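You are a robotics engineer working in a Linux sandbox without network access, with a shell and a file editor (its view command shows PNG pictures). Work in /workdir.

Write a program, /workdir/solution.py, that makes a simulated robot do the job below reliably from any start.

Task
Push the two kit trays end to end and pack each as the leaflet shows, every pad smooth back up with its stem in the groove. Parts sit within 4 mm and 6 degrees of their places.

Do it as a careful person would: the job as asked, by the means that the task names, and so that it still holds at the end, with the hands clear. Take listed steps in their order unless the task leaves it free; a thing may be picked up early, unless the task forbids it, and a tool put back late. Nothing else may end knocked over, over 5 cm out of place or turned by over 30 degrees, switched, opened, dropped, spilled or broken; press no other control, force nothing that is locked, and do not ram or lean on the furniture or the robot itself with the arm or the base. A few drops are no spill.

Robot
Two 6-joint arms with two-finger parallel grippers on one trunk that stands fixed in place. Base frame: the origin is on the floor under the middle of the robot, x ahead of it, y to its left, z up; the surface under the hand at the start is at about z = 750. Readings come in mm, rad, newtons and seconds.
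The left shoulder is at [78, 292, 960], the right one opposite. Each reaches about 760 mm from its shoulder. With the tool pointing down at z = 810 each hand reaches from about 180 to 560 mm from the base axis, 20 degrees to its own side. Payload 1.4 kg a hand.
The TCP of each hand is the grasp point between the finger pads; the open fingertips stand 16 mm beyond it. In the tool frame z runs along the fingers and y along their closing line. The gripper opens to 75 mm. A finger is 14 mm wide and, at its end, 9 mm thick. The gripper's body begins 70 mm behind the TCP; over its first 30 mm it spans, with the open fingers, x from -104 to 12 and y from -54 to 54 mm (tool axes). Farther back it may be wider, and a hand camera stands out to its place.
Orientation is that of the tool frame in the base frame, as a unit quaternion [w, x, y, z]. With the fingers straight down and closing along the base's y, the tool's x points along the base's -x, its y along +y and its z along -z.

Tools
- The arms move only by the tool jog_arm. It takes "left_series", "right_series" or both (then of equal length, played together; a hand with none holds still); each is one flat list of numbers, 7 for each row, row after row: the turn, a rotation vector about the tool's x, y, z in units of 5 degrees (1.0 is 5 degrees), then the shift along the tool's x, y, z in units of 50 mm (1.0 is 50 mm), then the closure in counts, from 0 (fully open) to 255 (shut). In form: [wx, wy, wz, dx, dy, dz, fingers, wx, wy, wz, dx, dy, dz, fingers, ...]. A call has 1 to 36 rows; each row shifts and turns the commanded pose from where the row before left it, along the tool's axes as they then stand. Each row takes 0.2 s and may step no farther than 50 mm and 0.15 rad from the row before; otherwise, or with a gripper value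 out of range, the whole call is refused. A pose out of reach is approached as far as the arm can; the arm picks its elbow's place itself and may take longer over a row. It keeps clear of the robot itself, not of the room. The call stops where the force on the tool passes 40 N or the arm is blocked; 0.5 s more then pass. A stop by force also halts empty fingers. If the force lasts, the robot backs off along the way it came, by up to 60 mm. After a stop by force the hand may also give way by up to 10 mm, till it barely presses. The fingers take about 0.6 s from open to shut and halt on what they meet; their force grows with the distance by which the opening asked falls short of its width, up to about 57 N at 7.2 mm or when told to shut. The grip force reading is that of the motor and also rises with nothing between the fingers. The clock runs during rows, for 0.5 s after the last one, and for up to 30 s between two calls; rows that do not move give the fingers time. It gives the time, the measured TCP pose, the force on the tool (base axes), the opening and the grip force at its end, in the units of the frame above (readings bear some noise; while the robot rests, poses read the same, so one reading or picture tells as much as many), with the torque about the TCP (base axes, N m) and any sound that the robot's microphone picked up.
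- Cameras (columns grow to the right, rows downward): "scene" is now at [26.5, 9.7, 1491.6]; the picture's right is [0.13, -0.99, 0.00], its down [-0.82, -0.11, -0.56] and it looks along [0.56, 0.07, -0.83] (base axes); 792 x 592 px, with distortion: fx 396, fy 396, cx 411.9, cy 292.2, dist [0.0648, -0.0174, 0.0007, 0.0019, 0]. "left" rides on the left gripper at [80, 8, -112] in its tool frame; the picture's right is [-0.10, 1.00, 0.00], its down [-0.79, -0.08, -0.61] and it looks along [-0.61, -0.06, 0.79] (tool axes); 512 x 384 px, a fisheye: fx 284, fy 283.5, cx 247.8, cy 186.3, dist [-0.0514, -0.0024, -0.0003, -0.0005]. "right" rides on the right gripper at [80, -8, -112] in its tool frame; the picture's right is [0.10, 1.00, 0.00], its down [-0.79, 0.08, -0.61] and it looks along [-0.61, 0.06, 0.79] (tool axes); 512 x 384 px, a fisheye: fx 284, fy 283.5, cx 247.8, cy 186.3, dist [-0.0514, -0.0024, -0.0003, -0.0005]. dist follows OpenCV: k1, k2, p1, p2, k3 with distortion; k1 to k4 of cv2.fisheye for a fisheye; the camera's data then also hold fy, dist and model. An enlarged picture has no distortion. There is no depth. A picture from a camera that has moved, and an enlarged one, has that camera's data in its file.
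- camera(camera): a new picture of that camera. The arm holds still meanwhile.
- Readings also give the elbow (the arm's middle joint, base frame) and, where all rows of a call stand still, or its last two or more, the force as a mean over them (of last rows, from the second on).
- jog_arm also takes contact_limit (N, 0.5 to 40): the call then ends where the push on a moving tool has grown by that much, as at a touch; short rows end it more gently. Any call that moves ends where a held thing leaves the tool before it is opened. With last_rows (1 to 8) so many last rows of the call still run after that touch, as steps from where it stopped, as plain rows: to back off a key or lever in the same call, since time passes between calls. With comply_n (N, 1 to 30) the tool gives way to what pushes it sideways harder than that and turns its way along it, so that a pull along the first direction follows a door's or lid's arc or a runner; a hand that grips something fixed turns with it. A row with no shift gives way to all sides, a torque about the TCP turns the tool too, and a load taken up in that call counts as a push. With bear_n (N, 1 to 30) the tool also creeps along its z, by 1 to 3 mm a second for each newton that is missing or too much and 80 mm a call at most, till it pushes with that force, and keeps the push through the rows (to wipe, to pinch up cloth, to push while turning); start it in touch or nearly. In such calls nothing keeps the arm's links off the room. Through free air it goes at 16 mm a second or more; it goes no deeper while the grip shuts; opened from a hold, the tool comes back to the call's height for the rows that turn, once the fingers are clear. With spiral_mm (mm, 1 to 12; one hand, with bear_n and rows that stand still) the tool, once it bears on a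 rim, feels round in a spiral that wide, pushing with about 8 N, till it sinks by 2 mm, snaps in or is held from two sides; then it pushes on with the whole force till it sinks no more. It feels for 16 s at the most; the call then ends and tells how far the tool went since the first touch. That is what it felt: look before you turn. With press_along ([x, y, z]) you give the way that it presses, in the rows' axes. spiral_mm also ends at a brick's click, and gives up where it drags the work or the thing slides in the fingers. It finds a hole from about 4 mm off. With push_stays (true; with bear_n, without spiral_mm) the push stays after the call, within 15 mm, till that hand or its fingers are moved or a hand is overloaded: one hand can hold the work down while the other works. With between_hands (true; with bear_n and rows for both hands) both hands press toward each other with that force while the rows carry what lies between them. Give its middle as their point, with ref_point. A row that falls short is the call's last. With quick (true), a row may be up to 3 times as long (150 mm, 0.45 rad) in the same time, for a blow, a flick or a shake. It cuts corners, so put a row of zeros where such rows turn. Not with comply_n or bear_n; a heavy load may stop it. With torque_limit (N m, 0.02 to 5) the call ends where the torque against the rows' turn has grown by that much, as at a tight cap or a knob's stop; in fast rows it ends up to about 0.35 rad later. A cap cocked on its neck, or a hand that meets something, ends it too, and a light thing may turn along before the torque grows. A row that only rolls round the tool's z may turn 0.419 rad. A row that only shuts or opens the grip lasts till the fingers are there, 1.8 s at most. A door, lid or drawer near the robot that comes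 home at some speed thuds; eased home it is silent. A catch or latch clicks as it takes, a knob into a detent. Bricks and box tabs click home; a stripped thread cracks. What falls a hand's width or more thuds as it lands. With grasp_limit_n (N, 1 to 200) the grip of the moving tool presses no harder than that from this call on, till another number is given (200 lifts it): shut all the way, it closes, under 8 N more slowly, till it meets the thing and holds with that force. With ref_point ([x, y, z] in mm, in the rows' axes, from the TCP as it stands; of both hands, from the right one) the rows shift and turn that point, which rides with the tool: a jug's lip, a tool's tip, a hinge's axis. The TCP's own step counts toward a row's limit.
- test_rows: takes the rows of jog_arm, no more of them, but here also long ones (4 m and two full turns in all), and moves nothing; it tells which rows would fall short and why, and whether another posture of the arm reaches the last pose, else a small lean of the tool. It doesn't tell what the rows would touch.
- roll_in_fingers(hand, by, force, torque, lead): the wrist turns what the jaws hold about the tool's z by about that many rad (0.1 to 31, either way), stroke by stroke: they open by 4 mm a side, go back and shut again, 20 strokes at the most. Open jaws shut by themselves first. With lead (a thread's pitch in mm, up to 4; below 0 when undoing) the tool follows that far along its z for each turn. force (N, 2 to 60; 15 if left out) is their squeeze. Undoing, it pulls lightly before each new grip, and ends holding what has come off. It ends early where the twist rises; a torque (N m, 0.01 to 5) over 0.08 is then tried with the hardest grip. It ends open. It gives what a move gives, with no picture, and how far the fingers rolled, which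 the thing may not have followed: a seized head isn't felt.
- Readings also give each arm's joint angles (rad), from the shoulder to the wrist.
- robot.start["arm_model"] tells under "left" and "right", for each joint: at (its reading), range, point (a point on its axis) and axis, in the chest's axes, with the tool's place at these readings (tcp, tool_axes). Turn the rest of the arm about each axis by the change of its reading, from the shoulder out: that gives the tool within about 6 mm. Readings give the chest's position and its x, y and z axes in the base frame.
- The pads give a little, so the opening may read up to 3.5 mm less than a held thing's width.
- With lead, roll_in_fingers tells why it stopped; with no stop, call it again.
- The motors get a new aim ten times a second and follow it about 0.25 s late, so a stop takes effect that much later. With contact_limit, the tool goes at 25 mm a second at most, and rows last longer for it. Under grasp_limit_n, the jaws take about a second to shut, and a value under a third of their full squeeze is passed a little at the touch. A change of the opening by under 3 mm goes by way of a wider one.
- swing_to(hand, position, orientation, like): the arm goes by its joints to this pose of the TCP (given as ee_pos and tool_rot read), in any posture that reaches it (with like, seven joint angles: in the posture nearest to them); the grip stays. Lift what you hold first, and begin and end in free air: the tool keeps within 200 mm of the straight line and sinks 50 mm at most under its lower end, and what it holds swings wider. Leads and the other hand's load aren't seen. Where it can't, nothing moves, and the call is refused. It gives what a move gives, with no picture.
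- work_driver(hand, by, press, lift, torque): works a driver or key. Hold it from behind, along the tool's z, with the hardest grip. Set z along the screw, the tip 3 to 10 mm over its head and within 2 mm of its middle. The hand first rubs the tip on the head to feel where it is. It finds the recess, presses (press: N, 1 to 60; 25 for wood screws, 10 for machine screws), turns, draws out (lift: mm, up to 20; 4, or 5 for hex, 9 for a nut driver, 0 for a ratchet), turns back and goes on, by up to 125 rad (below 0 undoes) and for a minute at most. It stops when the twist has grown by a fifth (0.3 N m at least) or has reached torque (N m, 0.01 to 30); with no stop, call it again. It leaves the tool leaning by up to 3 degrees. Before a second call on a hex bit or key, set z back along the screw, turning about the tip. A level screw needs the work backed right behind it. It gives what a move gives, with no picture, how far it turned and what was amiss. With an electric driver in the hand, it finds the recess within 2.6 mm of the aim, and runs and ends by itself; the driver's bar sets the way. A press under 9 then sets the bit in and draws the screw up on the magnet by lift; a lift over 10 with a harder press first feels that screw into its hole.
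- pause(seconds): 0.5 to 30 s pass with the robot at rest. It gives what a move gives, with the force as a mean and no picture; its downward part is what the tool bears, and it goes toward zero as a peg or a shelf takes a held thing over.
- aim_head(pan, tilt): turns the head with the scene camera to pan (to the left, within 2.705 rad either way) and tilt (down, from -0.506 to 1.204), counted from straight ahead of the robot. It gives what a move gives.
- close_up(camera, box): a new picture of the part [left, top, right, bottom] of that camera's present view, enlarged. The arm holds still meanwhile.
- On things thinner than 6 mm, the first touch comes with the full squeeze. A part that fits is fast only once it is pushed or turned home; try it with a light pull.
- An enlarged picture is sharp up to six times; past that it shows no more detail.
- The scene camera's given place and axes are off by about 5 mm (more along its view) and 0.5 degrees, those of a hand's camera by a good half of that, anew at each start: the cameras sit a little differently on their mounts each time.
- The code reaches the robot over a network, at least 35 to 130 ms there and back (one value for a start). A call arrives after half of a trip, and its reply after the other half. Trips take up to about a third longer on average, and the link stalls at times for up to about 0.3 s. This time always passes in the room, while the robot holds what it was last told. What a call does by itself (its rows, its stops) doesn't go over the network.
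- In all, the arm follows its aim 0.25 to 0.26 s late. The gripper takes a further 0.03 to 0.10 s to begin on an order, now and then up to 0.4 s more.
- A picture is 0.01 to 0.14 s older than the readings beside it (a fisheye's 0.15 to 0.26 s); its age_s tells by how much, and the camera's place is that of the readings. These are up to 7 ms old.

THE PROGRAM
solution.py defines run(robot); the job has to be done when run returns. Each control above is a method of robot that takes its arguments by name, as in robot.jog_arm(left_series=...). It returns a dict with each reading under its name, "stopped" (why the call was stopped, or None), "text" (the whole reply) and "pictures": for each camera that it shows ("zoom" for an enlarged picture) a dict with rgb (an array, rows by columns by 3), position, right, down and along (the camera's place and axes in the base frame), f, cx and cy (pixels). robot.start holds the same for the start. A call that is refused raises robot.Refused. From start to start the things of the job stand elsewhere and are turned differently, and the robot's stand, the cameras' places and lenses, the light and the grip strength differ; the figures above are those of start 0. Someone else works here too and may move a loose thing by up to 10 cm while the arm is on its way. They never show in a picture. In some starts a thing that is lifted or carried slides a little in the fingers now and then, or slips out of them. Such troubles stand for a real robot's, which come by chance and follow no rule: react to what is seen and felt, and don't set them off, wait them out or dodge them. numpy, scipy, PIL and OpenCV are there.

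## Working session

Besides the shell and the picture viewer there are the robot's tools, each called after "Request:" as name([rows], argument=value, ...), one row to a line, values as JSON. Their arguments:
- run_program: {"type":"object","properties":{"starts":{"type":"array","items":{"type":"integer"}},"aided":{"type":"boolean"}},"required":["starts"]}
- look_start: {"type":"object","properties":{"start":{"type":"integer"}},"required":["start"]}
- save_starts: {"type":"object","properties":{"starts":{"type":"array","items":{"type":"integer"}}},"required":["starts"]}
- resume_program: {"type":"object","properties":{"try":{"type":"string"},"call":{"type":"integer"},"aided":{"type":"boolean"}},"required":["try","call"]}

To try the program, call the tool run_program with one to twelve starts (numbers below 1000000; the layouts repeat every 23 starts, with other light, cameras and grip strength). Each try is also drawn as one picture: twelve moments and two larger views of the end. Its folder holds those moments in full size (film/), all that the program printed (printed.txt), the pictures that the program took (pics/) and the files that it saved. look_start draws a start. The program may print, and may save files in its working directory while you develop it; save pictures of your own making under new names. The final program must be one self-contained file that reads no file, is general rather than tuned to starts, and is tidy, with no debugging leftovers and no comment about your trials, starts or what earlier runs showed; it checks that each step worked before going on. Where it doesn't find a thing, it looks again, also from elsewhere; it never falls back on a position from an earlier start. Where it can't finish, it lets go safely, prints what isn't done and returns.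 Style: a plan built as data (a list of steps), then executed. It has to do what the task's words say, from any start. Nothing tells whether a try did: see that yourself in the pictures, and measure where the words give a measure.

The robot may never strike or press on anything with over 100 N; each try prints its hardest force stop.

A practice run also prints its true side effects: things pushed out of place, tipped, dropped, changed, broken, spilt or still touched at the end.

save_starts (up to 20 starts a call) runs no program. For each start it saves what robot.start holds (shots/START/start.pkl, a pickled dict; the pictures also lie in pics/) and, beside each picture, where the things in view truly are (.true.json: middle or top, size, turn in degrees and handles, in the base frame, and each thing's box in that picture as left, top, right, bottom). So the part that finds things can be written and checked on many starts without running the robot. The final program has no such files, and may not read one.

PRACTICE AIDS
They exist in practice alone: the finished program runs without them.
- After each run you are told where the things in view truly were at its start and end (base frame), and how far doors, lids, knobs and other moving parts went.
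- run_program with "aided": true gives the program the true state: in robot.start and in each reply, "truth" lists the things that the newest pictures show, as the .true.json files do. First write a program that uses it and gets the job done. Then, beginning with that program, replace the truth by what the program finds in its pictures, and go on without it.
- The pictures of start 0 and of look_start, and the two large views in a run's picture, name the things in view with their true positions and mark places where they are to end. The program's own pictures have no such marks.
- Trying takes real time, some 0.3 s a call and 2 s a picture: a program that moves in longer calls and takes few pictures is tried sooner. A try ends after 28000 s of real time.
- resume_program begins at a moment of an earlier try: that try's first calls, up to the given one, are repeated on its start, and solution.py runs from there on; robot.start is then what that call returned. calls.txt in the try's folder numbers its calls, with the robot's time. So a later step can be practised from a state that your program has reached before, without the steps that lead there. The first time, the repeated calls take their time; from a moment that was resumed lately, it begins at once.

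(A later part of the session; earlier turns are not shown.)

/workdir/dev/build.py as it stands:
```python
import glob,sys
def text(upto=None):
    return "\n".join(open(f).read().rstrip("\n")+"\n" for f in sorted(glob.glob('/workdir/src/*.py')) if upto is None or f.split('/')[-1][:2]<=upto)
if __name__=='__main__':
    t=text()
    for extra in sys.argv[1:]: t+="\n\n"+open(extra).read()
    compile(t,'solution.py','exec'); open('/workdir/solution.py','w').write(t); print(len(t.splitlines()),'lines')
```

```bash
cd /workdir && cat src/40_arm.py src/50_sight.py src/55_bench.py
```

```text
# ---------------------------------------------------------------- moving

DOWN = about("y", 180)


class Trouble(Exception):
    """A step did not work."""


def between(start, end, share):
    step = difference(end, start) * share
    return moved(start, step[:3], step[3:])


def raised(frame, height):
    return moved(frame, (0, 0, height))


class Friction:
    """How far each joint's command has to lead it: a bias, and a band that turns with its way."""

    USUAL = np.c_[np.zeros(6), np.array([3.7, 11, 7, 3, 7, 5.5]) * 1e-3]

    def __init__(self):
        self.mean = self.USUAL.copy()
        self.cov = np.tile(np.diag([5e-3, 1e-3]) ** 2, (6, 1, 1))

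    def lead(self, way):
        return self.mean[:, 0] + way * self.mean[:, 1]

    def way(self, lead):
        return np.clip((lead - self.mean[:, 0]) / self.mean[:, 1], -1, 1)

    def doubt(self, angle):
        self.cov += np.diag([angle, angle / 8]) ** 2

    def fade(self, travel):
        """What was learnt holds only near the posture where it was learnt."""
        self.mean += (self.USUAL - self.mean) * (1 - np.exp(-travel / np.array([500, 4000])))
        self.doubt(math.sqrt(1 + travel / 15) * 1e-3)

    def learn(self, way, lead):
        rows = np.c_[np.ones(6), way] * (np.abs(way) == 1)[:, None]
        shared = np.einsum("nij,nj->ni", self.cov, rows)
        gain = shared / ((rows * shared).sum(1) + 2e-3 ** 2)[:, None]
        self.mean += gain * np.clip(lead - self.lead(way), -0.015, 0.015)[:, None]
        self.mean = np.clip(self.mean, (-0.035, 0.001), (0.035, 0.02))
        self.cov -= gain[:, :, None] * shared[:, None]


class Arm:
    """One arm. Its goals are true poses; the world's error model turns them into commands."""

    SOFTNESS = 1 / np.array([80, 80, 80, 12, 10, 10])

    def __init__(self, robot, world, side):
        self.robot, self.world, self.side = robot, world, side
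        self.chain, self.friction = Chain(robot.start, side), Friction()
        self.load, self.closure, self.parked = NO_LOAD, 0.0, False
        self.fingers = Thing(side + " hand", None)
        self.read(robot.start)
        self.command = self.reading
        self.mount = inverse(self.reading) @ View(robot.start["pictures"][side]).given
        world.add_arm(self)

    def read(self, reply):
        self.reading = quaternion_pose(reply[self.side + "_ee_pos"], reply[self.side + "_tool_rot"])
        self.angles = np.array(reply[self.side + "_joint angles"])[Chain.JOINTS]
        self.gap, self.force = reply[self.side + "_finger_gap"], np.array(reply[self.side + "_force"])
        self.fingers.shape = hand_shape(round(self.gap))

    @property
    def hand(self):
        return self.world.hand(self)

    def limbs(self):
        """Shapes and poses of the upper arm, the forearm and the hand's camera."""
        _, points, axes = self.chain.links(self.angles)
        along = [(points[i + 1] - points[i]) / np.linalg.norm(points[i + 1] - points[i]) for i in (1, 2)]
        return [(LIMB, frame_of([np.cross(axes[1], z), axes[1], z], point))
                for z, point in zip(along, points[1:])] + [(CAMERA, self.hand)]

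    def aim(self, goal):
        """The reading that the hand gives when it truly is at a pose."""
        reading = goal
        for _ in range(3):
            reading = inverse(self.world.warp(self, self.chain.posture(reading)[0])) @ goal
        return reading

    def spare(self, goal):
        return self.chain.posture(self.aim(goal))[1]

    def within_reach(self, goal):
        """A pose, drawn in towards the shoulder and turned off the joints' stops as far as is needed."""
        inward = (self.chain.points[0] - goal[:3, 3]) * (1, 1, 0)
        for _ in range(20):
            angles, spare = self.chain.posture(self.aim(goal))
            if spare > 5:
                break
            allowed = np.clip(angles, *(self.chain.range + (0.04, -0.04)).T)
            if (allowed != angles).any():
                goal = moved(goal, turn=difference(self.chain.forward(allowed), self.chain.forward(angles))[3:])
            else:
                goal = moved(goal, 6 * inward / np.linalg.norm(inward))
        return goal

    def bear(self, load):
        """From now on the hand carries this load."""
        self.friction.doubt(0.01 * abs(load.mass - self.load.mass))
        self.load = load

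    def droop(self, reading):
        """How far the load bends each joint."""
        return self.SOFTNESS * self.chain.weight(self.chain.posture(reading)[0], self.load, own=False)

    def lead(self):
        """How far each joint's command leads it, beyond what the load takes."""
        step = difference(self.command, self.reading)
        return np.linalg.solve(self.chain.jacobian(self.reading), step) + self.droop(self.reading)

    def send(self, commands, **options):
        """Play commanded poses, one a row."""
        rows = []
        for command in commands + commands[-1:]:
            step, self.command = to_six(inverse(self.command) @ command), command
            rows.append([*step[3:] / (5 * DEG), *step[:3] / 50, self.closure])
        for first in range(0, len(rows), 36):
            series = [float(number) for row in rows[first:first + 36] for number in row]
            reply = self.robot.jog_arm(**{self.side + "_series": series}, **options)
            self.read(reply)
            if reply["stopped"]:
                self.command = self.reading
                raise Trouble(f"the {self.side} arm was stopped ({reply['stopped']})")

    def route(self, goals, pace):
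        """Readings, a row apart, on straight lines through the goals; the wrist turns as its joints allow."""
        path = [self.reading]
        for end in map(self.aim, goals):
            start = path[-1]
            first, last = self.chain.posture(start)[0], self.chain.posture(end)[0]
            if np.abs(last - first).max() > 0.4:
                for share in np.arange(1, 8) / 8:
                    path.append(self.chain.forward(first + share * (last - first)))
                    path[-1][:3, 3] = between(start, end, share)[:3, 3]
            path.append(end)
        steps = [difference(end, start) for start, end in zip(path, path[1:])]
        marks = np.cumsum([0] + [max(np.linalg.norm(step[:3]), 400 * np.linalg.norm(step[3:]), 1e-6) for step in steps])
        count = math.ceil(1.5 * marks[-1] / pace)
        shares = np.arange(1, count + 1) / count
        places = np.interp(marks[-1] * shares ** 2 * (3 - 2 * shares), marks, np.arange(len(path)))
        return [between(path[int(at)], path[int(at) + 1], at % 1) for at in places if at < len(steps)] + path[-1:]

    def move(self, *goals, pace=36.0, free=True):
        """Go through true poses, at most pace mm a row; free tells that the hand ends touching nothing."""
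        if self.spare(goals[-1]) < 0:
            raise Trouble(f"the {self.side} arm can't reach there")
        way, commands, before = self.friction.way(self.lead()), [], self.reading
        step = difference(self.aim(goals[-1]), before)
        travel = np.linalg.norm(step[:3]) + 200 * np.linalg.norm(step[3:])
        self.friction.fade(travel)
        for reading in self.route(goals, pace):
            jacobian = self.chain.jacobian(reading)
            way = np.clip(way + np.linalg.solve(jacobian, difference(reading, before)) / 1.5e-3, -1, 1)
            lead, before = jacobian @ (self.friction.lead(way) - self.droop(reading)), reading
            commands += self.bridge(commands[-1] if commands else self.command, moved(reading, lead[:3], lead[3:]))
        self.parked = False
        self.world.fade(self, travel)
        self.send(commands)
        if free:
            self.friction.learn(way, self.lead())

    @staticmethod
    def bridge(start, end):
        """The rows that lead from one command to the next."""
        step = difference(end, start)
        count = int(max(np.linalg.norm(step[:3]) / 49, np.linalg.norm(step[3:]) / 0.145)) + 1
        return [between(start, end, share) for share in np.arange(1, count + 1) / count]

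    def off(self, goal):
        """How far the hand is from a pose, in mm; height counts less, and a degree as 1.2 mm."""
        return np.linalg.norm(difference(goal, self.hand) / sigmas((1, 1, 1.5), 0.85))

    def work_to(self, goal, within=1.3):
        """Work the soft joints up to a pose; False if something is in the way."""
        friction = copy.deepcopy(self.friction)
        for _ in range(6):
            if self.off(goal) < within:
                break
            self.move(goal, pace=15)
        if self.off(goal) < 3 * within:
            return True
        self.friction = friction
        return False

    def settle(self, goal, within=1.3):
        if not self.work_to(goal, within):
            raise Trouble(f"the {self.side} hand did not get to its place")

    def press(self, goal):
        """Work up to a pose that something may block."""
        friction = copy.deepcopy(self.friction)
        for _ in range(3):
            self.move(goal, pace=6)
            if self.off(goal) < 1.5:
                break
        self.friction = friction

    def open(self, gap, **options):
        """Set the fingers to a gap in mm; 0 shuts them."""
        self.closure = 255 * (1 - gap / 75)
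        self.send([self.command], **options)

    def park(self):
        if not self.parked:
            here, outward = self.hand, 1 if self.side == "left" else -1
            self.move(self.within_reach(raised(here, max(0, 960 - here[2, 3]))),
                      flat(200, 560 * outward, 1000, 50 * outward) @ about("y", -15) @ DOWN)
            self.parked = True

# ---------------------------------------------------------------- finding things

Kind = collections.namedtuple("Kind", "name shape height spread region headings")
ANY_WAY = np.arange(-90, 90, 5)
KINDS = {kind.name: kind for kind in (
    Kind("tray", TRAY, TABLE, sigmas((20, 20, 0.3), (0.1, 0.1, 4)), ((260, 560), (-400, 320)), ANY_WAY),
    Kind("post", POST, 800.5, sigmas((20, 20, 1), (0.5, 3, 3)), ((480, 660), (-320, 280)), np.arange(-9, 10, 3)),
    Kind("pad", PAD, 784, sigmas((20, 20, 0.5), (0.4, 0.4, 4)), ((280, 640), (180, 560)), np.arange(-45, 46, 5)),
    Kind("link", LINK, 756, sigmas((20, 20, 0.4), (0.5, 1, 4)), ((240, 660), (-620, -260)), ANY_WAY),
    Kind("cable", CABLE, 756, sigmas((20, 20, 0.5), (2, 1, 4)), ((240, 660), (-620, -260)), np.arange(0, 360, 5)),
    Kind("pouch", POUCH, 756, sigmas((20, 20, 0.5), (3, 1, 4)), ((440, 680), (-620, -260)), np.arange(-108, -71, 3)))}


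class Sight:
    """Takes pictures and keeps the world's beliefs up to date."""

    def __init__(self, robot, world, arms):
        self.robot, self.world = robot, world
        self.lenses = {arm: View(robot.start["pictures"][arm.side], arm) for arm in arms}
        self.lenses[None] = View(robot.start["pictures"]["scene"])

    def turn_head(self, pan):
        self.robot.aim_head(pan=pan, tilt=1.0)
        self.lenses[None] = View(self.robot.camera(camera="scene")["pictures"]["scene"])

    def picture(self, arm, points):
        """A picture of these points from an arm's camera, or from the head's; None if they are out of view."""
        lens, camera = self.lenses[arm], arm.side if arm else "scene"
        seen = carry(inverse(self.world.eye(lens)), points)
        pixels = lens.pixels(seen[seen[:, 2] > 10])
        if not len(pixels):
            return None
        pad = max(12.0, (lens.size[0] / 6 - np.ptp(pixels, axis=0).max()) / 2)
        low, high = np.maximum(pixels.min(0) - pad, 0), np.minimum(pixels.max(0) + pad, lens.size - 1)
        if (high - low).min() < 20:
            return None
        if (high - low).max() > (0.4 if arm else 0.8) * lens.size[0]:
            view = View(self.robot.camera(camera=camera)["pictures"][camera], arm)
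        else:
            box = [int(edge) for edge in (*low, *high)]
            view = View(self.robot.close_up(camera=camera, box=box)["pictures"]["zoom"], arm)
        if arm:
            arm.reading = view.given @ inverse(arm.mount)
        return view

    def look(self, arm, *things):
        """Look at things; tells for each whether it is where it was believed to be, or None if hidden."""
        view = self.picture(arm, np.vstack([carry(self.world.place(thing), thing.shape.points) for thing in things]))
        return [view and self.world.observe(view, thing) for thing in things]

    def candidates(self, kind, arm, region, headings, count):
        """Poses, best first, at which something of a kind is seen."""
        world, reach = self.world, np.abs(kind.shape.points[:, :2]).max()
        view = self.picture(arm, block(*(np.add(span, (-reach, reach)) * 0.5 + np.array(span) * 0.5 for span in region),
                                       (TABLE, kind.height + kind.shape.points[:, 2].max())))
        if view is None:
            return []
        eye, found = world.eye(view), []
        others = world.around(view, None)
        for frame, score in search(view, eye, kind.shape, pose((0, 0, kind.height)), region, headings, 2 * count + 3):
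            fit = register(view, kind.shape, inverse(eye) @ frame, np.diag(sigmas(3, (1, 1, 3)) ** 2), others)
            if fit.share > kind.shape.share - 0.1 and fit.length > 2 * kind.shape.length - 30:
                found.append((score + fit.share, frame))
        return [frame for _, frame in sorted(found, key=lambda each: -each[0])]

    def admit(self, thing, frame, arm=None):
        """Check a candidate in a close picture, either way round, and take it on if it holds."""
        world, shape = self.world, thing.shape
        for other in world.things:
            if other.shape is shape and other is not thing and np.linalg.norm((world.place(other) - frame)[:3, 3]) < 20:
                return False
        view = self.picture(arm, carry(frame, shape.points * 1.15))
        if view is None:
            return False
        eye, others, fits = world.eye(view), world.around(view, thing), []
        for turn in (0, 180):
            start = inverse(eye) @ frame @ about("z", turn)
            fit = register(view, shape, start, np.diag(sigmas((4, 4, 2), (1, 1, 3)) ** 2), others)
            fits.append((fit.share + (facing(view, fit.pose) if shape is TRAY else 0), turn, fit))
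        _, turn, fit = max(fits, key=lambda each: each[0])
        if fit.share < shape.share or fit.length < shape.length:
            return False
        world.put(thing, frame @ about("z", turn), thing.kind.spread)
        world.learn(view, thing, fit)
        return True

    def find(self, things, arm=None, region=None, headings=None):
        """Search for things of one kind; returns those that were not found."""
        kind, missing = things[0].kind, list(things)
        for thing in things:
            self.world.drop(thing)
        headings = kind.headings if headings is None else headings
        for frame in self.candidates(kind, arm, region or kind.region, headings, len(things)):
            if missing and self.admit(missing[0], frame, arm):
                missing.pop(0)
        return missing


def facing(view, relative):
    """How much brighter a tray is on its ledges than where they would be were it turned round."""
    ledges = np.vstack([block(np.arange(-58, -38, 4), np.r_[-60:-38:4, -16:22:4], [100]),
                        block(np.arange(17, 32, 4), np.r_[-72:-48:4], [95])])
    here, opposite = (sample(view.tone("pulp"), view.pixels(carry(relative, ledges * (sign, sign, 1)))[None]).mean()
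                      for sign in (1, -1))
    return 3 * (here - opposite) / (here + opposite)

# ---------------------------------------------------------------- the bench

class Bench:
    """The robot and the things before it. Trays count from the right."""

    def __init__(self, robot):
        self.world = World()
        self.right, self.left = self.arms = [Arm(robot, self.world, side) for side in ("right", "left")]
        self.sight = Sight(robot, self.world, self.arms)
        self.things = {name: [Thing(f"{name} {number}", kind.shape, kind) for number in (1, 2)]
                       for name, kind in KINDS.items()}
        self.trays, self.packed, self.row = self.things["tray"], {}, None

    def place(self, thing):
        return self.world.place(thing)

    def use(self, arm):
        """Clear the way for one arm, or for the head's view alone."""
        for other in self.arms:
            if other is not arm:
                other.park()
        return arm

    def nearer_arm(self, point):
        return self.left if point[1] > 0 else self.right

    def expect(self, arm, thing):
        """A thing has to be where it is believed to be, as the head or this hand sees it."""
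        seen, = self.sight.look(arm, thing)
        if not seen:
            raise Trouble(f"{thing.name} is not where it was")

    def track(self, arm, thing):
        """Follow a thing that the hand is moving, with whichever camera sees it."""
        if not self.sight.look(None, thing)[0]:
            self.expect(arm, thing)

    def locate(self, *things):
        """Make sure where things of one kind are: look where they were, else search."""
        for attempt in range(2):
            known = [thing for thing in things if thing.frame is not None]
            seen = dict(zip(known, self.sight.look(None, *known))) if known else {}
            lost = [thing for thing in things if not seen.get(thing)]
            if not lost:
                return
            if all(arm.parked for arm in self.arms):
                break
            self.use(None)
        lost = self.sight.find(lost)
        if lost:
            raise Trouble(f"{lost[0].name} was not found")


def survey(bench):
    """Find everything, then learn how each arm truly stands from its own camera."""
    bench.use(None)
    bench.sight.turn_head(0.0)
    for things in bench.things.values():
        bench.locate(*things)
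    bench.trays.sort(key=lambda tray: bench.place(tray)[1, 3])
    for arm, tray, outward in zip(bench.arms, bench.trays, (-1, 1)):
        bench.use(arm)
        x, y = bench.place(tray)[:2, 3]
        for roll, tilt in ((0, 10), (50, 10), (0, 40)):
            over = flat(x, y, TABLE + 103, roll * outward) @ about("y", -tilt) @ DOWN @ pose((0, 0, -150))
            arm.move(arm.within_reach(over))
            bench.sight.look(arm, arm.fingers, *sorted(bench.trays, key=lambda other: other is not tray))
```

```bash
cd /workdir && cat src/60_trays.py dev/debug.py; cat dev/go.sh dev/lg.sh dev/tv.py
```

```text
# ---------------------------------------------------------------- pushing the trays

PITCH = 236.2
GYRATION = 90.0
SLACK = 20.0
Spot = collections.namedtuple("Spot", "point way")
SIDES = [Spot(np.array([-73.5 * sign, y, 106]), np.array([sign, 0, 0])) for sign in (1, -1) for y in (-85, 0, 85)]
ENDS = [Spot(np.array([0, -117.5 * sign, 106]), np.array([0, sign, 0])) for sign in (1, -1)]
INNER_ENDS = [Spot(np.array([0, 105 * sign, 106]), np.array([0, sign, 0])) for sign in (1, -1)]
WEDGE = pose((-3.2, 0, 0)) @ about("y", -25) @ DOWN
WEDGE_HALF = 9.0


def shortfall(spot, now, goal):
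    """How far a spot of a tray still has to go along its way."""
    return (carry(goal, spot.point) - carry(now, spot.point)) @ now[:3, :3] @ spot.way


def leverage(spot):
    return np.cross(spot.point, spot.way)[2] / GYRATION


def push(bench, tray, goal, spot):
    """Push one spot of a tray with the shut fingers, until it has come far enough."""
    def behind(distance):
        now = bench.place(tray)
        point = carry(now, spot.point - spot.way * (WEDGE_HALF + distance))
        return flat(*point, wrapped(4 * heading(now)) / 4) @ WEDGE

    arm = bench.use(bench.nearer_arm(bench.place(tray)[:3, 3]))
    arm.closure = 255
    arm.move(raised(behind(9), 55))
    bench.expect(arm, tray)
    start, way = behind(9), bench.place(tray)[:3, :3] @ spot.way
    arm.settle(raised(start, 28), 2)
    arm.settle(start, 2)
    for stroke in range(8):
        now = bench.place(tray)
        needed = min(shortfall(spot, now, goal), 70)
        if needed < 0.6:
            break
        free = difference(behind(0), arm.hand)[:3] @ way
        gone = difference(arm.hand, start)[:3] @ way
        arm.move(moved(start, way * (gone + needed + max(free - 2, 0))), pace=15)
        slid = max(difference(arm.hand, start)[:3] @ way - gone - free, 0) / (1 + leverage(spot) ** 2)
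        bench.world.shift(tray, moved(now, way * slid, (0, 0, slid * leverage(spot) / GYRATION)),
                          sigmas((2 + slid / 10, 2 + slid / 10, 0), (0, 0, 1 + slid / 15)))
        bench.track(arm, tray)
    back = moved(arm.hand, -5 * way)
    arm.move(back, raised(back, 55), pace=20)


def slide(bench, tray, goal, within):
    """Push a tray to a pose, each time at the spot that helps most; goal gives that pose."""
    for _ in range(14):
        bench.locate(*bench.trays)
        now, aim = bench.place(tray), goal()
        spots = SIDES + (ENDS if tray in bench.packed.values() else INNER_ENDS)
        spot = max(spots, key=lambda each: shortfall(each, now, aim) / math.hypot(1, leverage(each)))
        if max(shortfall(each, now, aim) for each in spots) < within:
            return
        push(bench, tray, aim, spot)
    raise Trouble(f"{tray.name} does not come to its place")


def spin(bench, tray):
    """Turn a tray on the spot as far as the wrist goes, with the open fingers loose in its trough."""
    def in_trough(turn, flip):
        return start @ about("z", turn) @ flat(-10, -21.7, 100, flip) @ WEDGE

    def within_reach(flip):
        turns = np.linspace(0, -heading(start) - math.copysign(SLACK, heading(start)), 20)
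        return list(itertools.takewhile(lambda turn: arm.spare(in_trough(turn, flip)) > 20, turns))

    start = bench.place(tray)
    arm = bench.use(bench.nearer_arm(start[:3, 3]))
    flip = max((0, 180), key=lambda each: len(within_reach(each)))
    whole = within_reach(flip)[-1]
    arm.closure = 255 * (1 - 62 / 75)
    arm.move(raised(in_trough(0, flip), 65))
    bench.expect(arm, tray)
    start = bench.place(tray)
    arm.settle(raised(in_trough(0, flip), 32), 2)
    arm.move(in_trough(0, flip), pace=15, free=False)
    turns = np.linspace(0, whole, math.ceil(abs(whole) / 35) + 1)
    for last, turn in zip(turns, turns[1:]):
        arm.move(in_trough((last + turn) / 2, flip), in_trough(turn, flip), pace=30)
        bench.world.shift(tray, start @ about("z", turn - math.copysign(SLACK, whole)), sigmas((6, 6, 0), (0, 0, 4)))
        bench.track(arm, tray)
    loose = in_trough(wrapped(heading(bench.place(tray)) - heading(start)), flip)
    arm.move(loose, raised(loose, 65), pace=20)


def lay_out_row(bench):
    """Where the trays are to meet: in reach of both arms, and clear of the parts."""
    def span(*kinds):
        return np.concatenate([carry(bench.place(thing), thing.shape.points)[:, 1]
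                               for kind in kinds for thing in bench.things[kind]])

    posts = max(bench.place(post)[0, 3] for post in bench.things["post"])
    x, y = bench.place(bench.trays[1])[:2, 3]
    middle = np.clip(np.clip(y - PITCH / 2, -10, 30), span("link", "cable").max() + PITCH + 20,
                     span("pad").min() - PITCH - 20)
    return np.clip(x, posts - 190, posts - 174), middle, posts - 190


def turn_trays(bench):
    """Bring the grooves of both trays to the robot's side."""
    bench.locate(*bench.trays)
    bench.row = bench.row or lay_out_row(bench)
    for tray, other, outward in zip(bench.trays, bench.trays[::-1], (-1, 1)):
        for _ in range(4):
            now = bench.place(tray)
            if abs(heading(now)) < 25:
                break
            y = outward * max(outward * now[1, 3], outward * bench.place(other)[1, 3] + 268)
            slide(bench, tray, lambda: flat(bench.row[2], y, TABLE, heading(now)), 5)
            spin(bench, tray)
        else:
            raise Trouble(f"{tray.name} does not turn round")


def beside(bench, tray, gap=0.0):
    """Where a tray belongs, end to end with the other one."""
    index = bench.trays.index(tray)
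    other = bench.place(bench.trays[1 - index])
    return flat(*other[:3, 3], heading(other)) @ pose((0, (PITCH + gap) * (2 * index - 1), 0))


def join_trays(bench):
    """Push one tray to its place in the row, then the other up to it."""
    bench.locate(*bench.trays)
    x, middle, _ = bench.row
    goals = [flat(x, middle + side * PITCH / 2, TABLE, 0) for side in (-1, 1)]
    first = 0 if bench.place(bench.trays[0])[1, 3] > goals[0][1, 3] else 1
    second = bench.trays[1 - first]
    slide(bench, bench.trays[first], lambda: goals[first], 6)
    if np.abs(difference(beside(bench, second), bench.place(second))[:2]).max() > 15:
        slide(bench, second, lambda: beside(bench, second, 10), 5)
    slide(bench, second, lambda: beside(bench, second), 1.4)
# ---- development only
import pickle, time, json
np.set_printoptions(precision=1, suppress=True, linewidth=200)
import builtins
_log=open('log.txt','w',buffering=1)
def print(*a,**k): builtins.print(*a,file=_log)
def say(*a): print(*a); builtins.print(*a)
_count=[0]; _shown=[]; _T0=time.time()
def six(f): return np.round(to_six(f)/sigmas(1,1),1).tolist()
def _draw(view,items,fits):
    im=np.ascontiguousarray((255*(view.rgb/255.)**.6).astype('u1'))
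    for shape,rel,others,color in fits:
        for p in edges(view,shape,rel,others)[1]: cv2.circle(im,tuple((p*16).astype(int)),12,color,-1,cv2.LINE_AA,4)
    return im
_obs=World.observe; _match=World.match; _learn=World.learn; _pic=Sight.picture
_last={}
def _picture(self,arm,points):
    v=_pic(self,arm,points)
    if v is not None: _count[0]+=1; v.n=_count[0]; v.fits=[]
    return v
def _m(self,view,thing,slack=0.0):
    f=_match(self,view,thing,slack); _last.setdefault('fits',[]).append(f); return f
def _save(view): cv2.imwrite(f'v{view.n:03d}.jpg',_draw(view,None,view.fits)[:,:,::-1],[cv2.IMWRITE_JPEG_QUALITY,88])
def _o(self,view,thing):
    _last['fits']=[]; before=self.relative(view,thing); others=self.around(view,thing)
    r=_obs(self,view,thing); f=max(_last['fits'],key=lambda f:f.share)
    print(f"  v{view.n} {view.arm.side[0] if view.arm else 's'} {thing.name}: {r} {'/'.join(f'{g.share:.2f}' for g in _last['fits'])} L{f.length:.0f} d={six(inverse(before)@(self.relative(view,thing) if r else f.pose))}")
    view.fits.append((thing.shape,self.relative(view,thing) if r else f.pose,others,(0,255,0) if r else (255,0,0))); _save(view)
    return r
World.observe=_o; World.match=_m; Sight.picture=_picture
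_admit=Sight.admit
def _a(self,thing,frame,arm=None):
    r=_admit(self,thing,frame,arm); print(f'  v{_count[0]} admit {thing.name} {r}',six(self.world.place(thing) if r else frame)); return r
Sight.admit=_a
_find=Sight.find
_NAME={'tray':'kit tray','post':'kit post','link':'kit link arm','pad':'kit charging pad','pouch':'kit screw pouch','cable':'kit cable bundle'}
def _true(kind,t):
    f=flat(*t['centre'],t['yaw']+(90 if kind in('tray','link','pad') else 0))@pose(-np.array(_MID.get(kind,(0,0,51)),float)); f[2,3]=KINDS[kind].height; return f
def _f(self,things,*a,**k):
    lost=_find(self,things,*a,**k); kind=things[0].kind
    if FIX and not _B[0].row:
        _rb[0].camera(camera='scene'); T=[_true(kind.name,t) for t in _rb[0].truth if t['name']==_NAME[kind.name]]
        for th in things:
            if th in lost: continue
            f=self.world.place(th); g=min(T,key=lambda g:np.linalg.norm((g-f)[:3,3])); d=np.linalg.norm((g-f)[:3,3]); h=wrapped(heading(g)-heading(f))
            if d>22 or abs(h)>8: say(f'VISION wrong {th.name} {d:.0f} {h:.0f}'); self.world.drop(th); lost.append(th)
        for th in lost[:]:
            for g in T:
                if all(o.shape is not th.shape or np.linalg.norm((self.world.place(o)-g)[:3,3])>22 for o in self.world.things):
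                    self.world.put(th,g,sigmas((5,5,.5),(.5,.5,1))); r=self.look(None,th); say('VISION fixed',th.name,r); lost.remove(th); break
    return lost
Sight.find=_f
def calib(world):
    for k in world.blocks:
        if isinstance(k,tuple) and k[1] in('joints','mount','stand'): print('   ',k[0].side,k[1],world.value(k)/(DEG if k[1] in('joints','sag') else sigmas(1,1)))
    print('    scene',world.value('scene')/sigmas(1,1))
# ---- harness: call count, truth, saved states
class _Robot:
    def __init__(s,r): s.r=r; s.n=0; s.start=r.start; s.Refused=r.Refused; s.truth=[]; s.t=0
    def __getattr__(s,k):
        f=getattr(s.r,k)
        def g(**kw):
            o=f(**kw); s.n+=1; s.t=o.get('time_s',s.t)
            if o.get('truth'): s.truth=o['truth']; _watch(s,k)
            if o.get('stopped'): print('  STOPPED',o['stopped'])
            for l in o.get('text','').splitlines():
                if any(w in l.lower() for w in('sound','heard','thud','click')): print('  SOUND',l[:200])
            s.last=o; return o
        return g
_seen={}
def _watch(r,k):
    if k not in('camera','close_up'): return
    with open('truth.jsonl','a') as f: f.write(json.dumps([r.n,r.t,[(t['name'],t['centre'],t['yaw'],t['tilt'],t['foot_top_z']) for t in r.truth],[(a.gap,six(a.hand)) for a in _B[0].arms] if _B[0] else None])+'\n')
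    for t in r.truth:
        old=_seen.setdefault(t['name'],[]); c=np.array(t['centre']); full=len(old)>=(2 if t['name'].startswith('kit') else 1)
        d=[np.linalg.norm(c-o) for o in old]
        if d and min(d)<6: old[int(np.argmin(d))]=c; continue
        if not full: old.append(c); continue
        same=[np.array(u['centre']) for u in r.truth if u['name']==t['name'] and u is not t]
        d=[x+(1e4 if any(np.linalg.norm(o-u)<6 for u in same) else 0) for x,o in zip(d,old)]; i=int(np.argmin(d))
        held=_B[0] and any(x.holder and x.kind and x.kind.name in t['name'] and np.linalg.norm(_B[0].place(x)[:3,3]-c)<60 for x in _B[0].world.things)
        if not held and not(t['name']=='kit tray' and _pushing[0]): print(f"  MOVED call {r.n} {t['name']} {old[i]} -> {c} yaw {t['yaw']} tilt {t['tilt']} z {t['foot_top_z']}")
        old[i]=c
_pushing=[0]
_G=globals(); _rb=[None]
def _names(): return {id(v):k for k,v in _G.items() if isinstance(v,(type,Shape))}
def _dump(bench,name):
    names=_names()
    class P(pickle.Pickler):
        def persistent_id(s,o):
            if o is _rb[0]: return '@robot'
            return names.get(id(o)) if isinstance(o,(type,Shape)) and getattr(o,'__module__','')==Shape.__module__ else None
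    for v in bench.sight.lenses.values(): v.rgb=v.rgb[:2,:2]; v.tones={}; v.slopes={}
    P(open(name,'wb')).dump(bench)
def _load(path):
    class U(pickle.Unpickler):
        def persistent_load(s,k): return _rb[0] if k=='@robot' else _G[k]
    b=U(open(path,'rb')).load()
    for a in b.arms:
        if not isinstance(a.load,tuple): a.load=NO_LOAD
        a.fingers.shape=hand_shape(round(a.gap))
        c=a.chain; c.twists=np.zeros((6,4,4)); c.twists[:,:3,:3]=np.cross(np.eye(3),c.axes[:,None]); c.twists[:,:3,3]=np.cross(c.points,c.axes)
    for k,ts in b.things.items():
        for t in ts: t.kind=KINDS[k]
    return b
_perform=perform; _run=run; RESUME=None; STOP=99; RETRY=False; GOON=False; FIX=False; VERB=False; ZOOM=True
def perform(bench,step):
    i=PLAN.index(step) if step in PLAN else -1; r=_rb[0]
    _B[0]=bench
    if i==STOP: _dump(bench,f'state_{i}_{r.n}.pkl')
    if i>=STOP: return True
    _dump(bench,f'state_{i}_{r.n}.pkl'); print(f'== {i} {step.what} call {r.n} t {r.t:.0f} real {time.time()-_T0:.0f}')
    ok=_perform(bench,step) if RETRY else _once(bench,step)
    if not ok: say('FAILED',step.what)
    if not ok and GOON and i>2:
        ps=[p for p in bench.things[step.arguments[0]] if p not in bench.packed]
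        for p in sorted(ps,key=lambda p:(not p.holder,p.frame is not None))[:1]:
            if p.holder: p.holder.bear(NO_LOAD); p.holder.open(75)
            bench.world.drop(p); bench.packed[p]=None
        return True
    return ok
def run(robot):
    global Bench
    r=_rb[0]=_Robot(robot)
    if RESUME:
        _,i,n=RESUME.split('/')[-1][:-4].split('_'); r.n=int(n); b=_B[0]=_load('/workdir/runs/'+RESUME)
        for s in PLAN[int(i):]:
            if not perform(b,s): print('not done',s.what); break
        try: b.use(None)
        except Trouble as e: print(e)
    else: _run(r)
    _report(r)
    say(f'== end call {r.n} t {r.t:.0f} real {time.time()-_T0:.0f}')
_B=[None]
_MID={'post':(7.5,0,1),'link':(0,0,8),'pad':(-11,0,4),'pouch':(0,0,15),'cable':(3.5,1.7,8.5)}
def _tframe(k): return flat(*k['centre'][:2],750,k['yaw']+90)
def _cmp(bench,part,tray):
    T=_rb[0].truth; c=carry(bench.place(part),_MID[part.kind.name]); tp=bench.place(tray)
    near=lambda name,p:min([t for t in T if name in t['name']],key=lambda t:np.linalg.norm(np.subtract(t['centre'],p)),default=None)
    t,k=near(part.kind.name+(' ' if part.kind.name in('link','cable') else ''),c),near('kit tray',tp[:3,3]+(0,0,50))
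    if t and k: print('    belief',carry(inverse(tp),c),'minus truth',carry(inverse(tp),c)-carry(inverse(_tframe(k)),t['centre']),'yaw',t['yaw']-k['yaw']-90,'tilt',t['tilt'],'z',np.subtract(t['foot_top_z'],750))
def _report(r):
    if r.start.get('truth') is None and not r.truth: return
    r.camera(camera='scene'); T=r.truth; trays=[t for t in T if t['name']=='kit tray']; b=_B[0]
    for t in T:
        if t['name'].startswith('kit') and t not in trays and trays:
            k=min(trays,key=lambda k:np.hypot(*np.subtract(k['centre'],t['centre'])[:2])); p=carry(inverse(_tframe(k)),t['centre'])
            if abs(p[0])<75 and abs(p[1])<120: print(' TRUE',t['name'][4:],'tray',k['centre'][1],p,'yaw',wrapped(t['yaw']-k['yaw']-90),'tilt',t['tilt'],'z',np.subtract(t['foot_top_z'],750))
    if ZOOM and b:
        for n,t in zip('RL',b.trays):
            if t.frame is not None: cv2.imwrite(f'end_{n}.jpg',_pic(b.sight,None,carry(b.place(t),TRAY.points)).rgb[:,:,::-1])
_lu=line_up
def line_up(bench,part,tray):
    try: _lu(bench,part,tray)
    finally: _cmp(bench,part,tray)
_push=push
def push(bench,tray,goal,spot):
    print(f' push {tray.name} at {spot.point[:2]} way {spot.way[:2]} need {shortfall(spot,bench.place(tray),goal):.1f} from {six(bench.place(tray))}')
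    _push(bench,tray,goal,spot); print(f'  -> left {shortfall(spot,bench.place(tray),goal):.1f} at {six(bench.place(tray))}')
_settle=Arm.work_to; _press=Arm.press
def _p(self,goal):
    n=_rb[0].n; _press(self,goal); print(f'  press {self.side[0]} x{_rb[0].n-n} {np.round(difference(self.hand,goal)/sigmas(1,1),1).tolist()} F {self.force}')
Arm.press=_p
def _s(self,goal,*a,**k):
    n=_rb[0].n
    try: return _settle(self,goal,*a,**k)
    finally: print(f'  settle {self.side[0]} x{_rb[0].n-n} {np.round(difference(self.hand,goal)/sigmas(1,1),1).tolist()}'+(f' bias {self.friction.mean[:,0]*1e3} F {self.force}' if VERB else ''))
Arm.work_to=_s
_track=Bench.track
def _t(self,arm,thing):
    _pushing[0]=1
    try: _track(self,arm,thing)
    finally: _pushing[0]=0
    pass; print('    hand in thing',six(inverse(self.place(thing))@arm.hand@inverse(WEDGE)),'F',arm.force)
Bench.track=_t
def _once(bench,step):
    try: step.action(bench,*step.arguments); return True
    except Trouble as e:
        print('TROUBLE',e); return False
_pick=pick_up; _put=put_down; _open=Arm.open; _pack=pack
def pick_up(bench,part,grip):
    print(f' pick {part.name} {grip.arm.side} room {grip.room:.0f} at {six(bench.place(part))} grip {six(grip.pick@inverse(DOWN))}')
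    _pick(bench,part,grip); a=grip.arm; print('  lifted gap',a.gap,'F',a.force,'lead',a.lead()*1e3,'bias',a.friction.mean[:,0]*1e3,'band',a.friction.mean[:,1]*1e3)
def put_down(bench,part,tray,seat,*a):
    _cur[:]=bench,part,tray,seat
    try: _put(bench,part,tray,seat,*a)
    finally: _cur[:]=[]
_cur=[]
def _op(self,gap,**k):
    if _cur: b,p,t,s=_cur; print('  release at',six(inverse(b.place(t)@s)@b.place(p)),'F',self.force,'lead',self.lead()*1e3,'bias',self.friction.mean[:,0]*1e3)
    h=self.hand; _open(self,gap,**k); print(f'  open {gap:.0f}: gap {self.gap} force {_rb[0].last[self.side+"_grasp_force"]} hand moved',np.round(difference(self.hand,h)/sigmas(1,1),1).tolist())
Arm.open=_op
def pack(bench,kind,index):
    _pack(bench,kind,index)
    for p,t in bench.packed.items():
        if p.kind.name==kind and t is bench.trays[index]: print(' PACKED',p.name,'off',six(inverse(bench.place(t)@PACKING[kind].seat)@bench.place(p)),'tray',six(bench.place(t))); _cmp(bench,p,t)
PLAN[:]=[s._replace(action=pack) if s.action is _pack else s for s in PLAN]
#!/bin/bash
# usage: go.sh STOP [RUN/state_file] [extra python]
cd /workdir; { echo "STOP=$1"; [ -n "$2" ] && echo "RESUME='$2'"; echo "$3"; } > dev/x_cfg.py; python dev/build.py dev/debug.py dev/x_cfg.py
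#!/bin/bash
grep -vE "admit| True [01]\.[7-9]| True 1.00|settle . x[01] |hand in thing" /workdir/runs/$1/log.txt | cut -c1-${2:-190}; ls /workdir/runs/$1 | grep pkl | tr '\n' ' '
import sys,cv2,numpy as np
from cam import tile
run=sys.argv[1]; cols=int(sys.argv[2]); w=int(sys.argv[3]); ims=[]
for n in sys.argv[4:]:
    im=cv2.imread(f'/workdir/runs/{run}/v{int(n):03d}.jpg') if n.isdigit() else cv2.imread(f'/workdir/runs/{run}/{n}')
    if im is None: continue
    s=min(w/im.shape[1],w*.8/im.shape[0]); im=cv2.resize(im,None,fx=s,fy=s,interpolation=cv2.INTER_AREA if s<1 else cv2.INTER_CUBIC); cv2.putText(im,n[-16:],(5,18),0,.6,(0,255,255),2); ims.append(im)
cv2.imwrite('/workdir/v/a.png',tile(ims,cols))
```

```bash
cd /workdir; for s in 3 18; do echo "#### $s"; grep -E "MOVED|STOPPED|SOUND|^==|turn the|push |  -> |FAILED|False|None" runs/039_start$s/log.txt | cut -c1-170 | head -60; done
```

```text
#### 3
== 0 find everything call 0 t 0 real 0
  v17 admit pouch 2 False [640.6, -417.0, 756.0, 0.0, 0.0, -81.0]
  v20 r tray 1: None 0.00 L0 d=[0.0, 0.0, 0.0, 0.0, 0.0, 0.0]
== 1 turn the trays the same way round call 41 t 65 real 122
  MOVED call 45 kit tray [423.  99. 801.] -> [491. 105. 801.] yaw 89.0 tilt 0 z [750.0, 853.0]
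  v27 l tray 1: False 0.15/0.33 L504 d=[-1.9, -9.4, -0.0, -0.6, 0.4, 0.4]
turn the trays the same way round: tray 1 is not where it was
  v28 s tray 1: False 0.02/0.24 L752 d=[-0.7, -5.7, 2.9, 1.3, 0.2, 0.3]
 push tray 1 at [-73.5   0. ] way [1 0] need 69.9 from [490.2, 98.6, 750.4, 0.1, -0.0, 177.7]
turn the trays the same way round: the left arm can't reach there
 push tray 1 at [-73.5   0. ] way [1 0] need 69.9 from [490.2, 98.7, 750.5, 0.2, -0.0, 177.7]
turn the trays the same way round: the left arm can't reach there
 push tray 1 at [-73.5   0. ] way [1 0] need 69.9 from [490.2, 98.8, 750.5, 0.2, -0.0, 177.7]
turn the trays the same way round: the left arm can't reach there
FAILED turn the trays the same way round
not done: turn the trays the same way round
== end call 75 t 74 real 195
#### 18
== 0 find everything call 0 t 0 real 0
  v20 r tray 2: None 0.00 L0 d=[0.0, 0.0, 0.0, 0.0, 0.0, 0.0]
== 1 turn the trays the same way round call 41 t 63 real 127
 push tray 1 at [-73.5   0. ] way [1 0] need 14.9 from [434.9, -64.0, 750.3, 0.1, -0.2, 163.5]
  -> left -0.6 at [420.0, -60.1, 750.4, 0.1, -0.2, 163.7]
turn the trays the same way round: the right hand did not get to its place
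turn the trays the same way round: the right hand did not get to its place
turn the trays the same way round: the right hand did not get to its place
  STOPPED stopped in row 19 (right hand): the arm was blocked (forearm on something outside); the commanded pose is now the measured one
turn the trays the same way round: the right arm was stopped (stopped in row 19 (right hand): the arm was blocked (forearm on something outside); the commanded pose is no
FAILED turn the trays the same way round
not done: turn the trays the same way round
== end call 139 t 330 real 357
```

```bash
cd /workdir && grep -n -A60 "push tray 1" runs/039_start18/log.txt | cut -c1-200 | head -70; ls runs/039_start18 | head -30 | tr '\n' ' '; ls runs/039_start18/film
```

```text
37: push tray 1 at [-73.5   0. ] way [1 0] need 14.9 from [434.9, -64.0, 750.3, 0.1, -0.2, 163.5]
38-  v27 r tray 1: True 1.00 L332 d=[1.5, 1.8, -0.1, 0.2, -0.1, -0.0]
39-  settle r x1 [-0.2, -0.6, -0.2, -0.2, 0.2, -0.0]
40-  settle r x1 [-1.3, 0.0, 0.9, -0.1, -0.0, 0.1]
41-  v28 s tray 1: True 0.98 L704 d=[2.5, 0.4, 0.1, 0.0, -0.0, 0.4]
42-    hand in thing [-84.9, 0.3, 102.4, 0.4, -0.3, 179.4] F [ 4.9  2.1 -0.7]
43-  v29 s tray 1: True 0.98 L704 d=[2.0, 0.1, 0.1, 0.0, -0.0, -0.1]
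44-    hand in thing [-84.5, 0.2, 103.3, 0.1, -0.6, 179.6] F [ 0.7 -0.3 -1.8]
45-  -> left -0.6 at [420.0, -60.1, 750.4, 0.1, -0.2, 163.7]
46-  v30 s tray 1: True 0.91 L704 d=[-0.0, -0.1, -0.0, 0.0, -0.0, -0.0]
47-  v30 s tray 2: True 0.93 L752 d=[0.0, -0.0, 0.0, 0.0, 0.0, -0.0]
48-  v31 r tray 1: True 0.98 L472 d=[0.3, -0.3, 0.7, -0.0, 0.1, -0.1]
49-  settle r x1 [0.5, -0.3, 0.7, -0.1, -0.0, -0.1]
50-  v32 s tray 1: True 0.94 L432 d=[-5.1, -0.4, 0.0, -0.0, -0.0, 2.6]
51-    hand in thing [-10.8, -17.2, 101.4, -0.2, 0.5, 157.8] F [-3.7 -2.9 -0.6]
52-  v33 s tray 1: True 0.87 L432 d=[-7.1, 0.2, 0.0, 0.0, 0.0, 3.1]
53-    hand in thing [-10.8, -15.5, 102.8, -0.1, -0.1, 157.5] F [-5.1 -3.8  0.4]
54-  v34 s tray 1: True 0.87 L460 d=[-0.1, 0.1, 0.0, 0.0, -0.0, -0.1]
55-  v34 s tray 2: True 0.91 L752 d=[0.0, -0.0, -0.0, -0.0, -0.0, -0.0]
56-  v35 r tray 1: True 1.00 L424 d=[0.9, 2.4, 0.3, 0.2, -0.0, -0.1]
57-  settle r x14 [3.5, -4.1, 25.1, 3.6, -36.5, -44.9]
58-turn the trays the same way round: the right hand did not get to its place
59-  v36 s tray 1: True 0.93 L708 d=[-0.1, 0.3, -0.0, 0.1, -0.0, -0.1]
60-  v36 s tray 2: True 0.95 L752 d=[0.0, -0.0, 0.0, 0.0, -0.0, -0.0]
61-  v37 s post 1: True 0.87 L852 d=[-0.0, 0.0, -0.0, 0.0, 0.4, 0.1]
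62-  v37 s post 2: True 0.74 L768 d=[0.1, 0.0, -0.2, -0.0, -0.2, -0.0]
63-  v38 s pad 1: True 0.96 L342 d=[0.1, 0.1, -0.1, -0.0, -0.1, -0.1]
64-  v38 s pad 2: True 0.92 L297 d=[0.0, -0.0, -0.0, -0.0, 0.0, 0.0]
65-  v39 s link 1: True 0.98 L272 d=[0.1, -0.0, -0.1, 0.1, -0.0, 0.0]
66-  v39 s link 2: True 0.76/0.76 L274 d=[0.1, -0.1, -0.0, 0.0, -0.1, 0.0]
67-  v40 s cable 1: True 0.70 L292 d=[-0.0, -0.0, 0.0, 0.1, 0.0, 0.0]
68-  v40 s cable 2: True 0.75 L292 d=[0.0, -0.0, 0.0, -0.0, -0.1, -0.0]
69-  v41 s pouch 1: True 0.99 L86 d=[0.0, 0.2, 0.0, 0.4, 0.0, -0.0]
70-  v41 s pouch 2: True 0.98 L86 d=[-0.0, 0.1, -0.0, 0.3, 0.0, 0.0]
71-  v42 s tray 1: True 0.94 L708 d=[-0.0, 0.1, -0.0, 0.0, -0.0, -0.0]
72-  v42 s tray 2: True 0.94 L752 d=[0.0, -0.0, 0.0, 0.0, -0.0, -0.0]
73-  v43 s tray 1: True 0.94 L708 d=[-0.0, 0.1, -0.0, 0.0, -0.0, -0.0]
74-  v43 s tray 2: True 0.94 L752 d=[0.0, -0.0, 0.0, 0.0, -0.0, -0.0]
75-  v44 r tray 1: True 0.90 L648 d=[3.4, 2.8, -2.3, 0.4, -0.1, 0.1]
76-  settle r x8 [-38.4, -45.8, 108.7, 17.9, -30.6, -18.9]
77-turn the trays the same way round: the right hand did not get to its place
78-  v45 s tray 1: True 0.90 L752 d=[-0.0, 0.1, -0.0, 0.0, 0.0, -0.0]
79-  v45 s tray 2: True 0.91 L752 d=[0.0, -0.0, 0.0, 0.0, -0.0, -0.0]
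80-  v46 s post 1: True 0.87 L852 d=[-0.0, 0.0, 0.0, 0.0, 0.2, 0.0]
81-  v46 s post 2: True 0.75 L771 d=[0.0, 0.0, -0.1, -0.0, -0.2, -0.0]
82-  v47 s pad 1: True 0.96 L342 d=[0.1, 0.1, -0.1, -0.0, -0.0, -0.0]
83-  v47 s pad 2: True 0.92 L297 d=[0.0, 0.0, -0.0, -0.0, -0.0, -0.0]
84-  v48 s link 1: True 0.99 L272 d=[0.0, -0.0, -0.0, 0.0, -0.1, 0.0]
85-  v48 s link 2: True 1.00 L274 d=[0.0, 0.0, -0.0, 0.1, -0.0, 0.0]
86-  v49 s cable 1: True 0.70 L292 d=[-0.0, -0.0, 0.0, 0.0, 0.0, 0.0]
87-  v49 s cable 2: True 0.71 L290 d=[-0.0, -0.0, 0.0, -0.1, -0.0, -0.0]
88-  v50 s pouch 1: True 0.99 L86 d=[0.0, 0.2, -0.0, 0.3, 0.0, -0.0]
89-  v50 s pouch 2: True 0.98 L86 d=[0.0, 0.1, -0.0, 0.2, 0.0, 0.0]
90-  v51 s tray 1: True 0.90 L752 d=[-0.0, 0.0, -0.0, 0.0, 0.0, -0.0]
91-  v51 s tray 2: True 0.91 L752 d=[-0.0, -0.0, 0.0, 0.0, -0.0, 0.0]
92-  v52 s tray 1: True 0.90 L752 d=[-0.0, 0.0, -0.0, 0.0, 0.0, -0.0]
93-  v52 s tray 2: True 0.90 L752 d=[0.0, -0.0, 0.0, 0.0, -0.0, -0.0]
94-  v53 r tray 1: True 0.90 L756 d=[-1.3, 4.7, -9.7, 1.0, 0.2, -0.3]
95-  settle r x8 [-15.2, -142.5, 125.0, 15.1, -21.1, -29.0]
96-turn the trays the same way round: the right hand did not get to its place
97-  v54 s tray 1: True 0.90 L752 d=[-0.0, 0.0, -0.0, 0.0, 0.0, -0.0]
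calls.txt end_L.jpg end_R.jpg film film.png log.txt pics printed.txt solution.py state_0_0.pkl state_1_41.pkl truth.jsonl v019.jpg v020.jpg v021.jpg v022.jpg v023.jpg v024.jpg v025.jpg v026.jpg v027.jpg v028.jpg v029.jpg v030.jpg v031.jpg v032.jpg v033.jpg v034.jpg v035.jpg v036.jpg 00_0s.png
01_12s.png
02_24s.png
03_38s.png
04_70s.png
05_87s.png
06_120s.png
07_147s.png
08_190s.png
09_235s.png
10_303s.png
11_330s.png
```

```bash
cd /workdir/dev && python tv.py 039_start18 3 520 film/05_87s.png film/06_120s.png film/07_147s.png film/08_190s.png film/09_235s.png film/11_330s.png; sed -n 55,75p ../runs/039_start18/calls.txt | cut -c1-150
```

```text
55 85.6 s jog_arm
56 85.6 s camera
57 87.4 s jog_arm
58 89.0 s jog_arm
59 92.0 s jog_arm
60 92.0 s close_up
61 95.3 s jog_arm
62 95.3 s close_up
63 99.8 s jog_arm
64 99.8 s close_up
65 105.8 s jog_arm
66 110.3 s jog_arm
67 110.3 s camera
68 112.8 s jog_arm
69 118.3 s jog_arm
70 120.2 s jog_arm
71 128.0 s jog_arm
72 129.5 s jog_arm
73 132.0 s jog_arm
74 137.7 s jog_arm
75 139.5 s jog_arm
```

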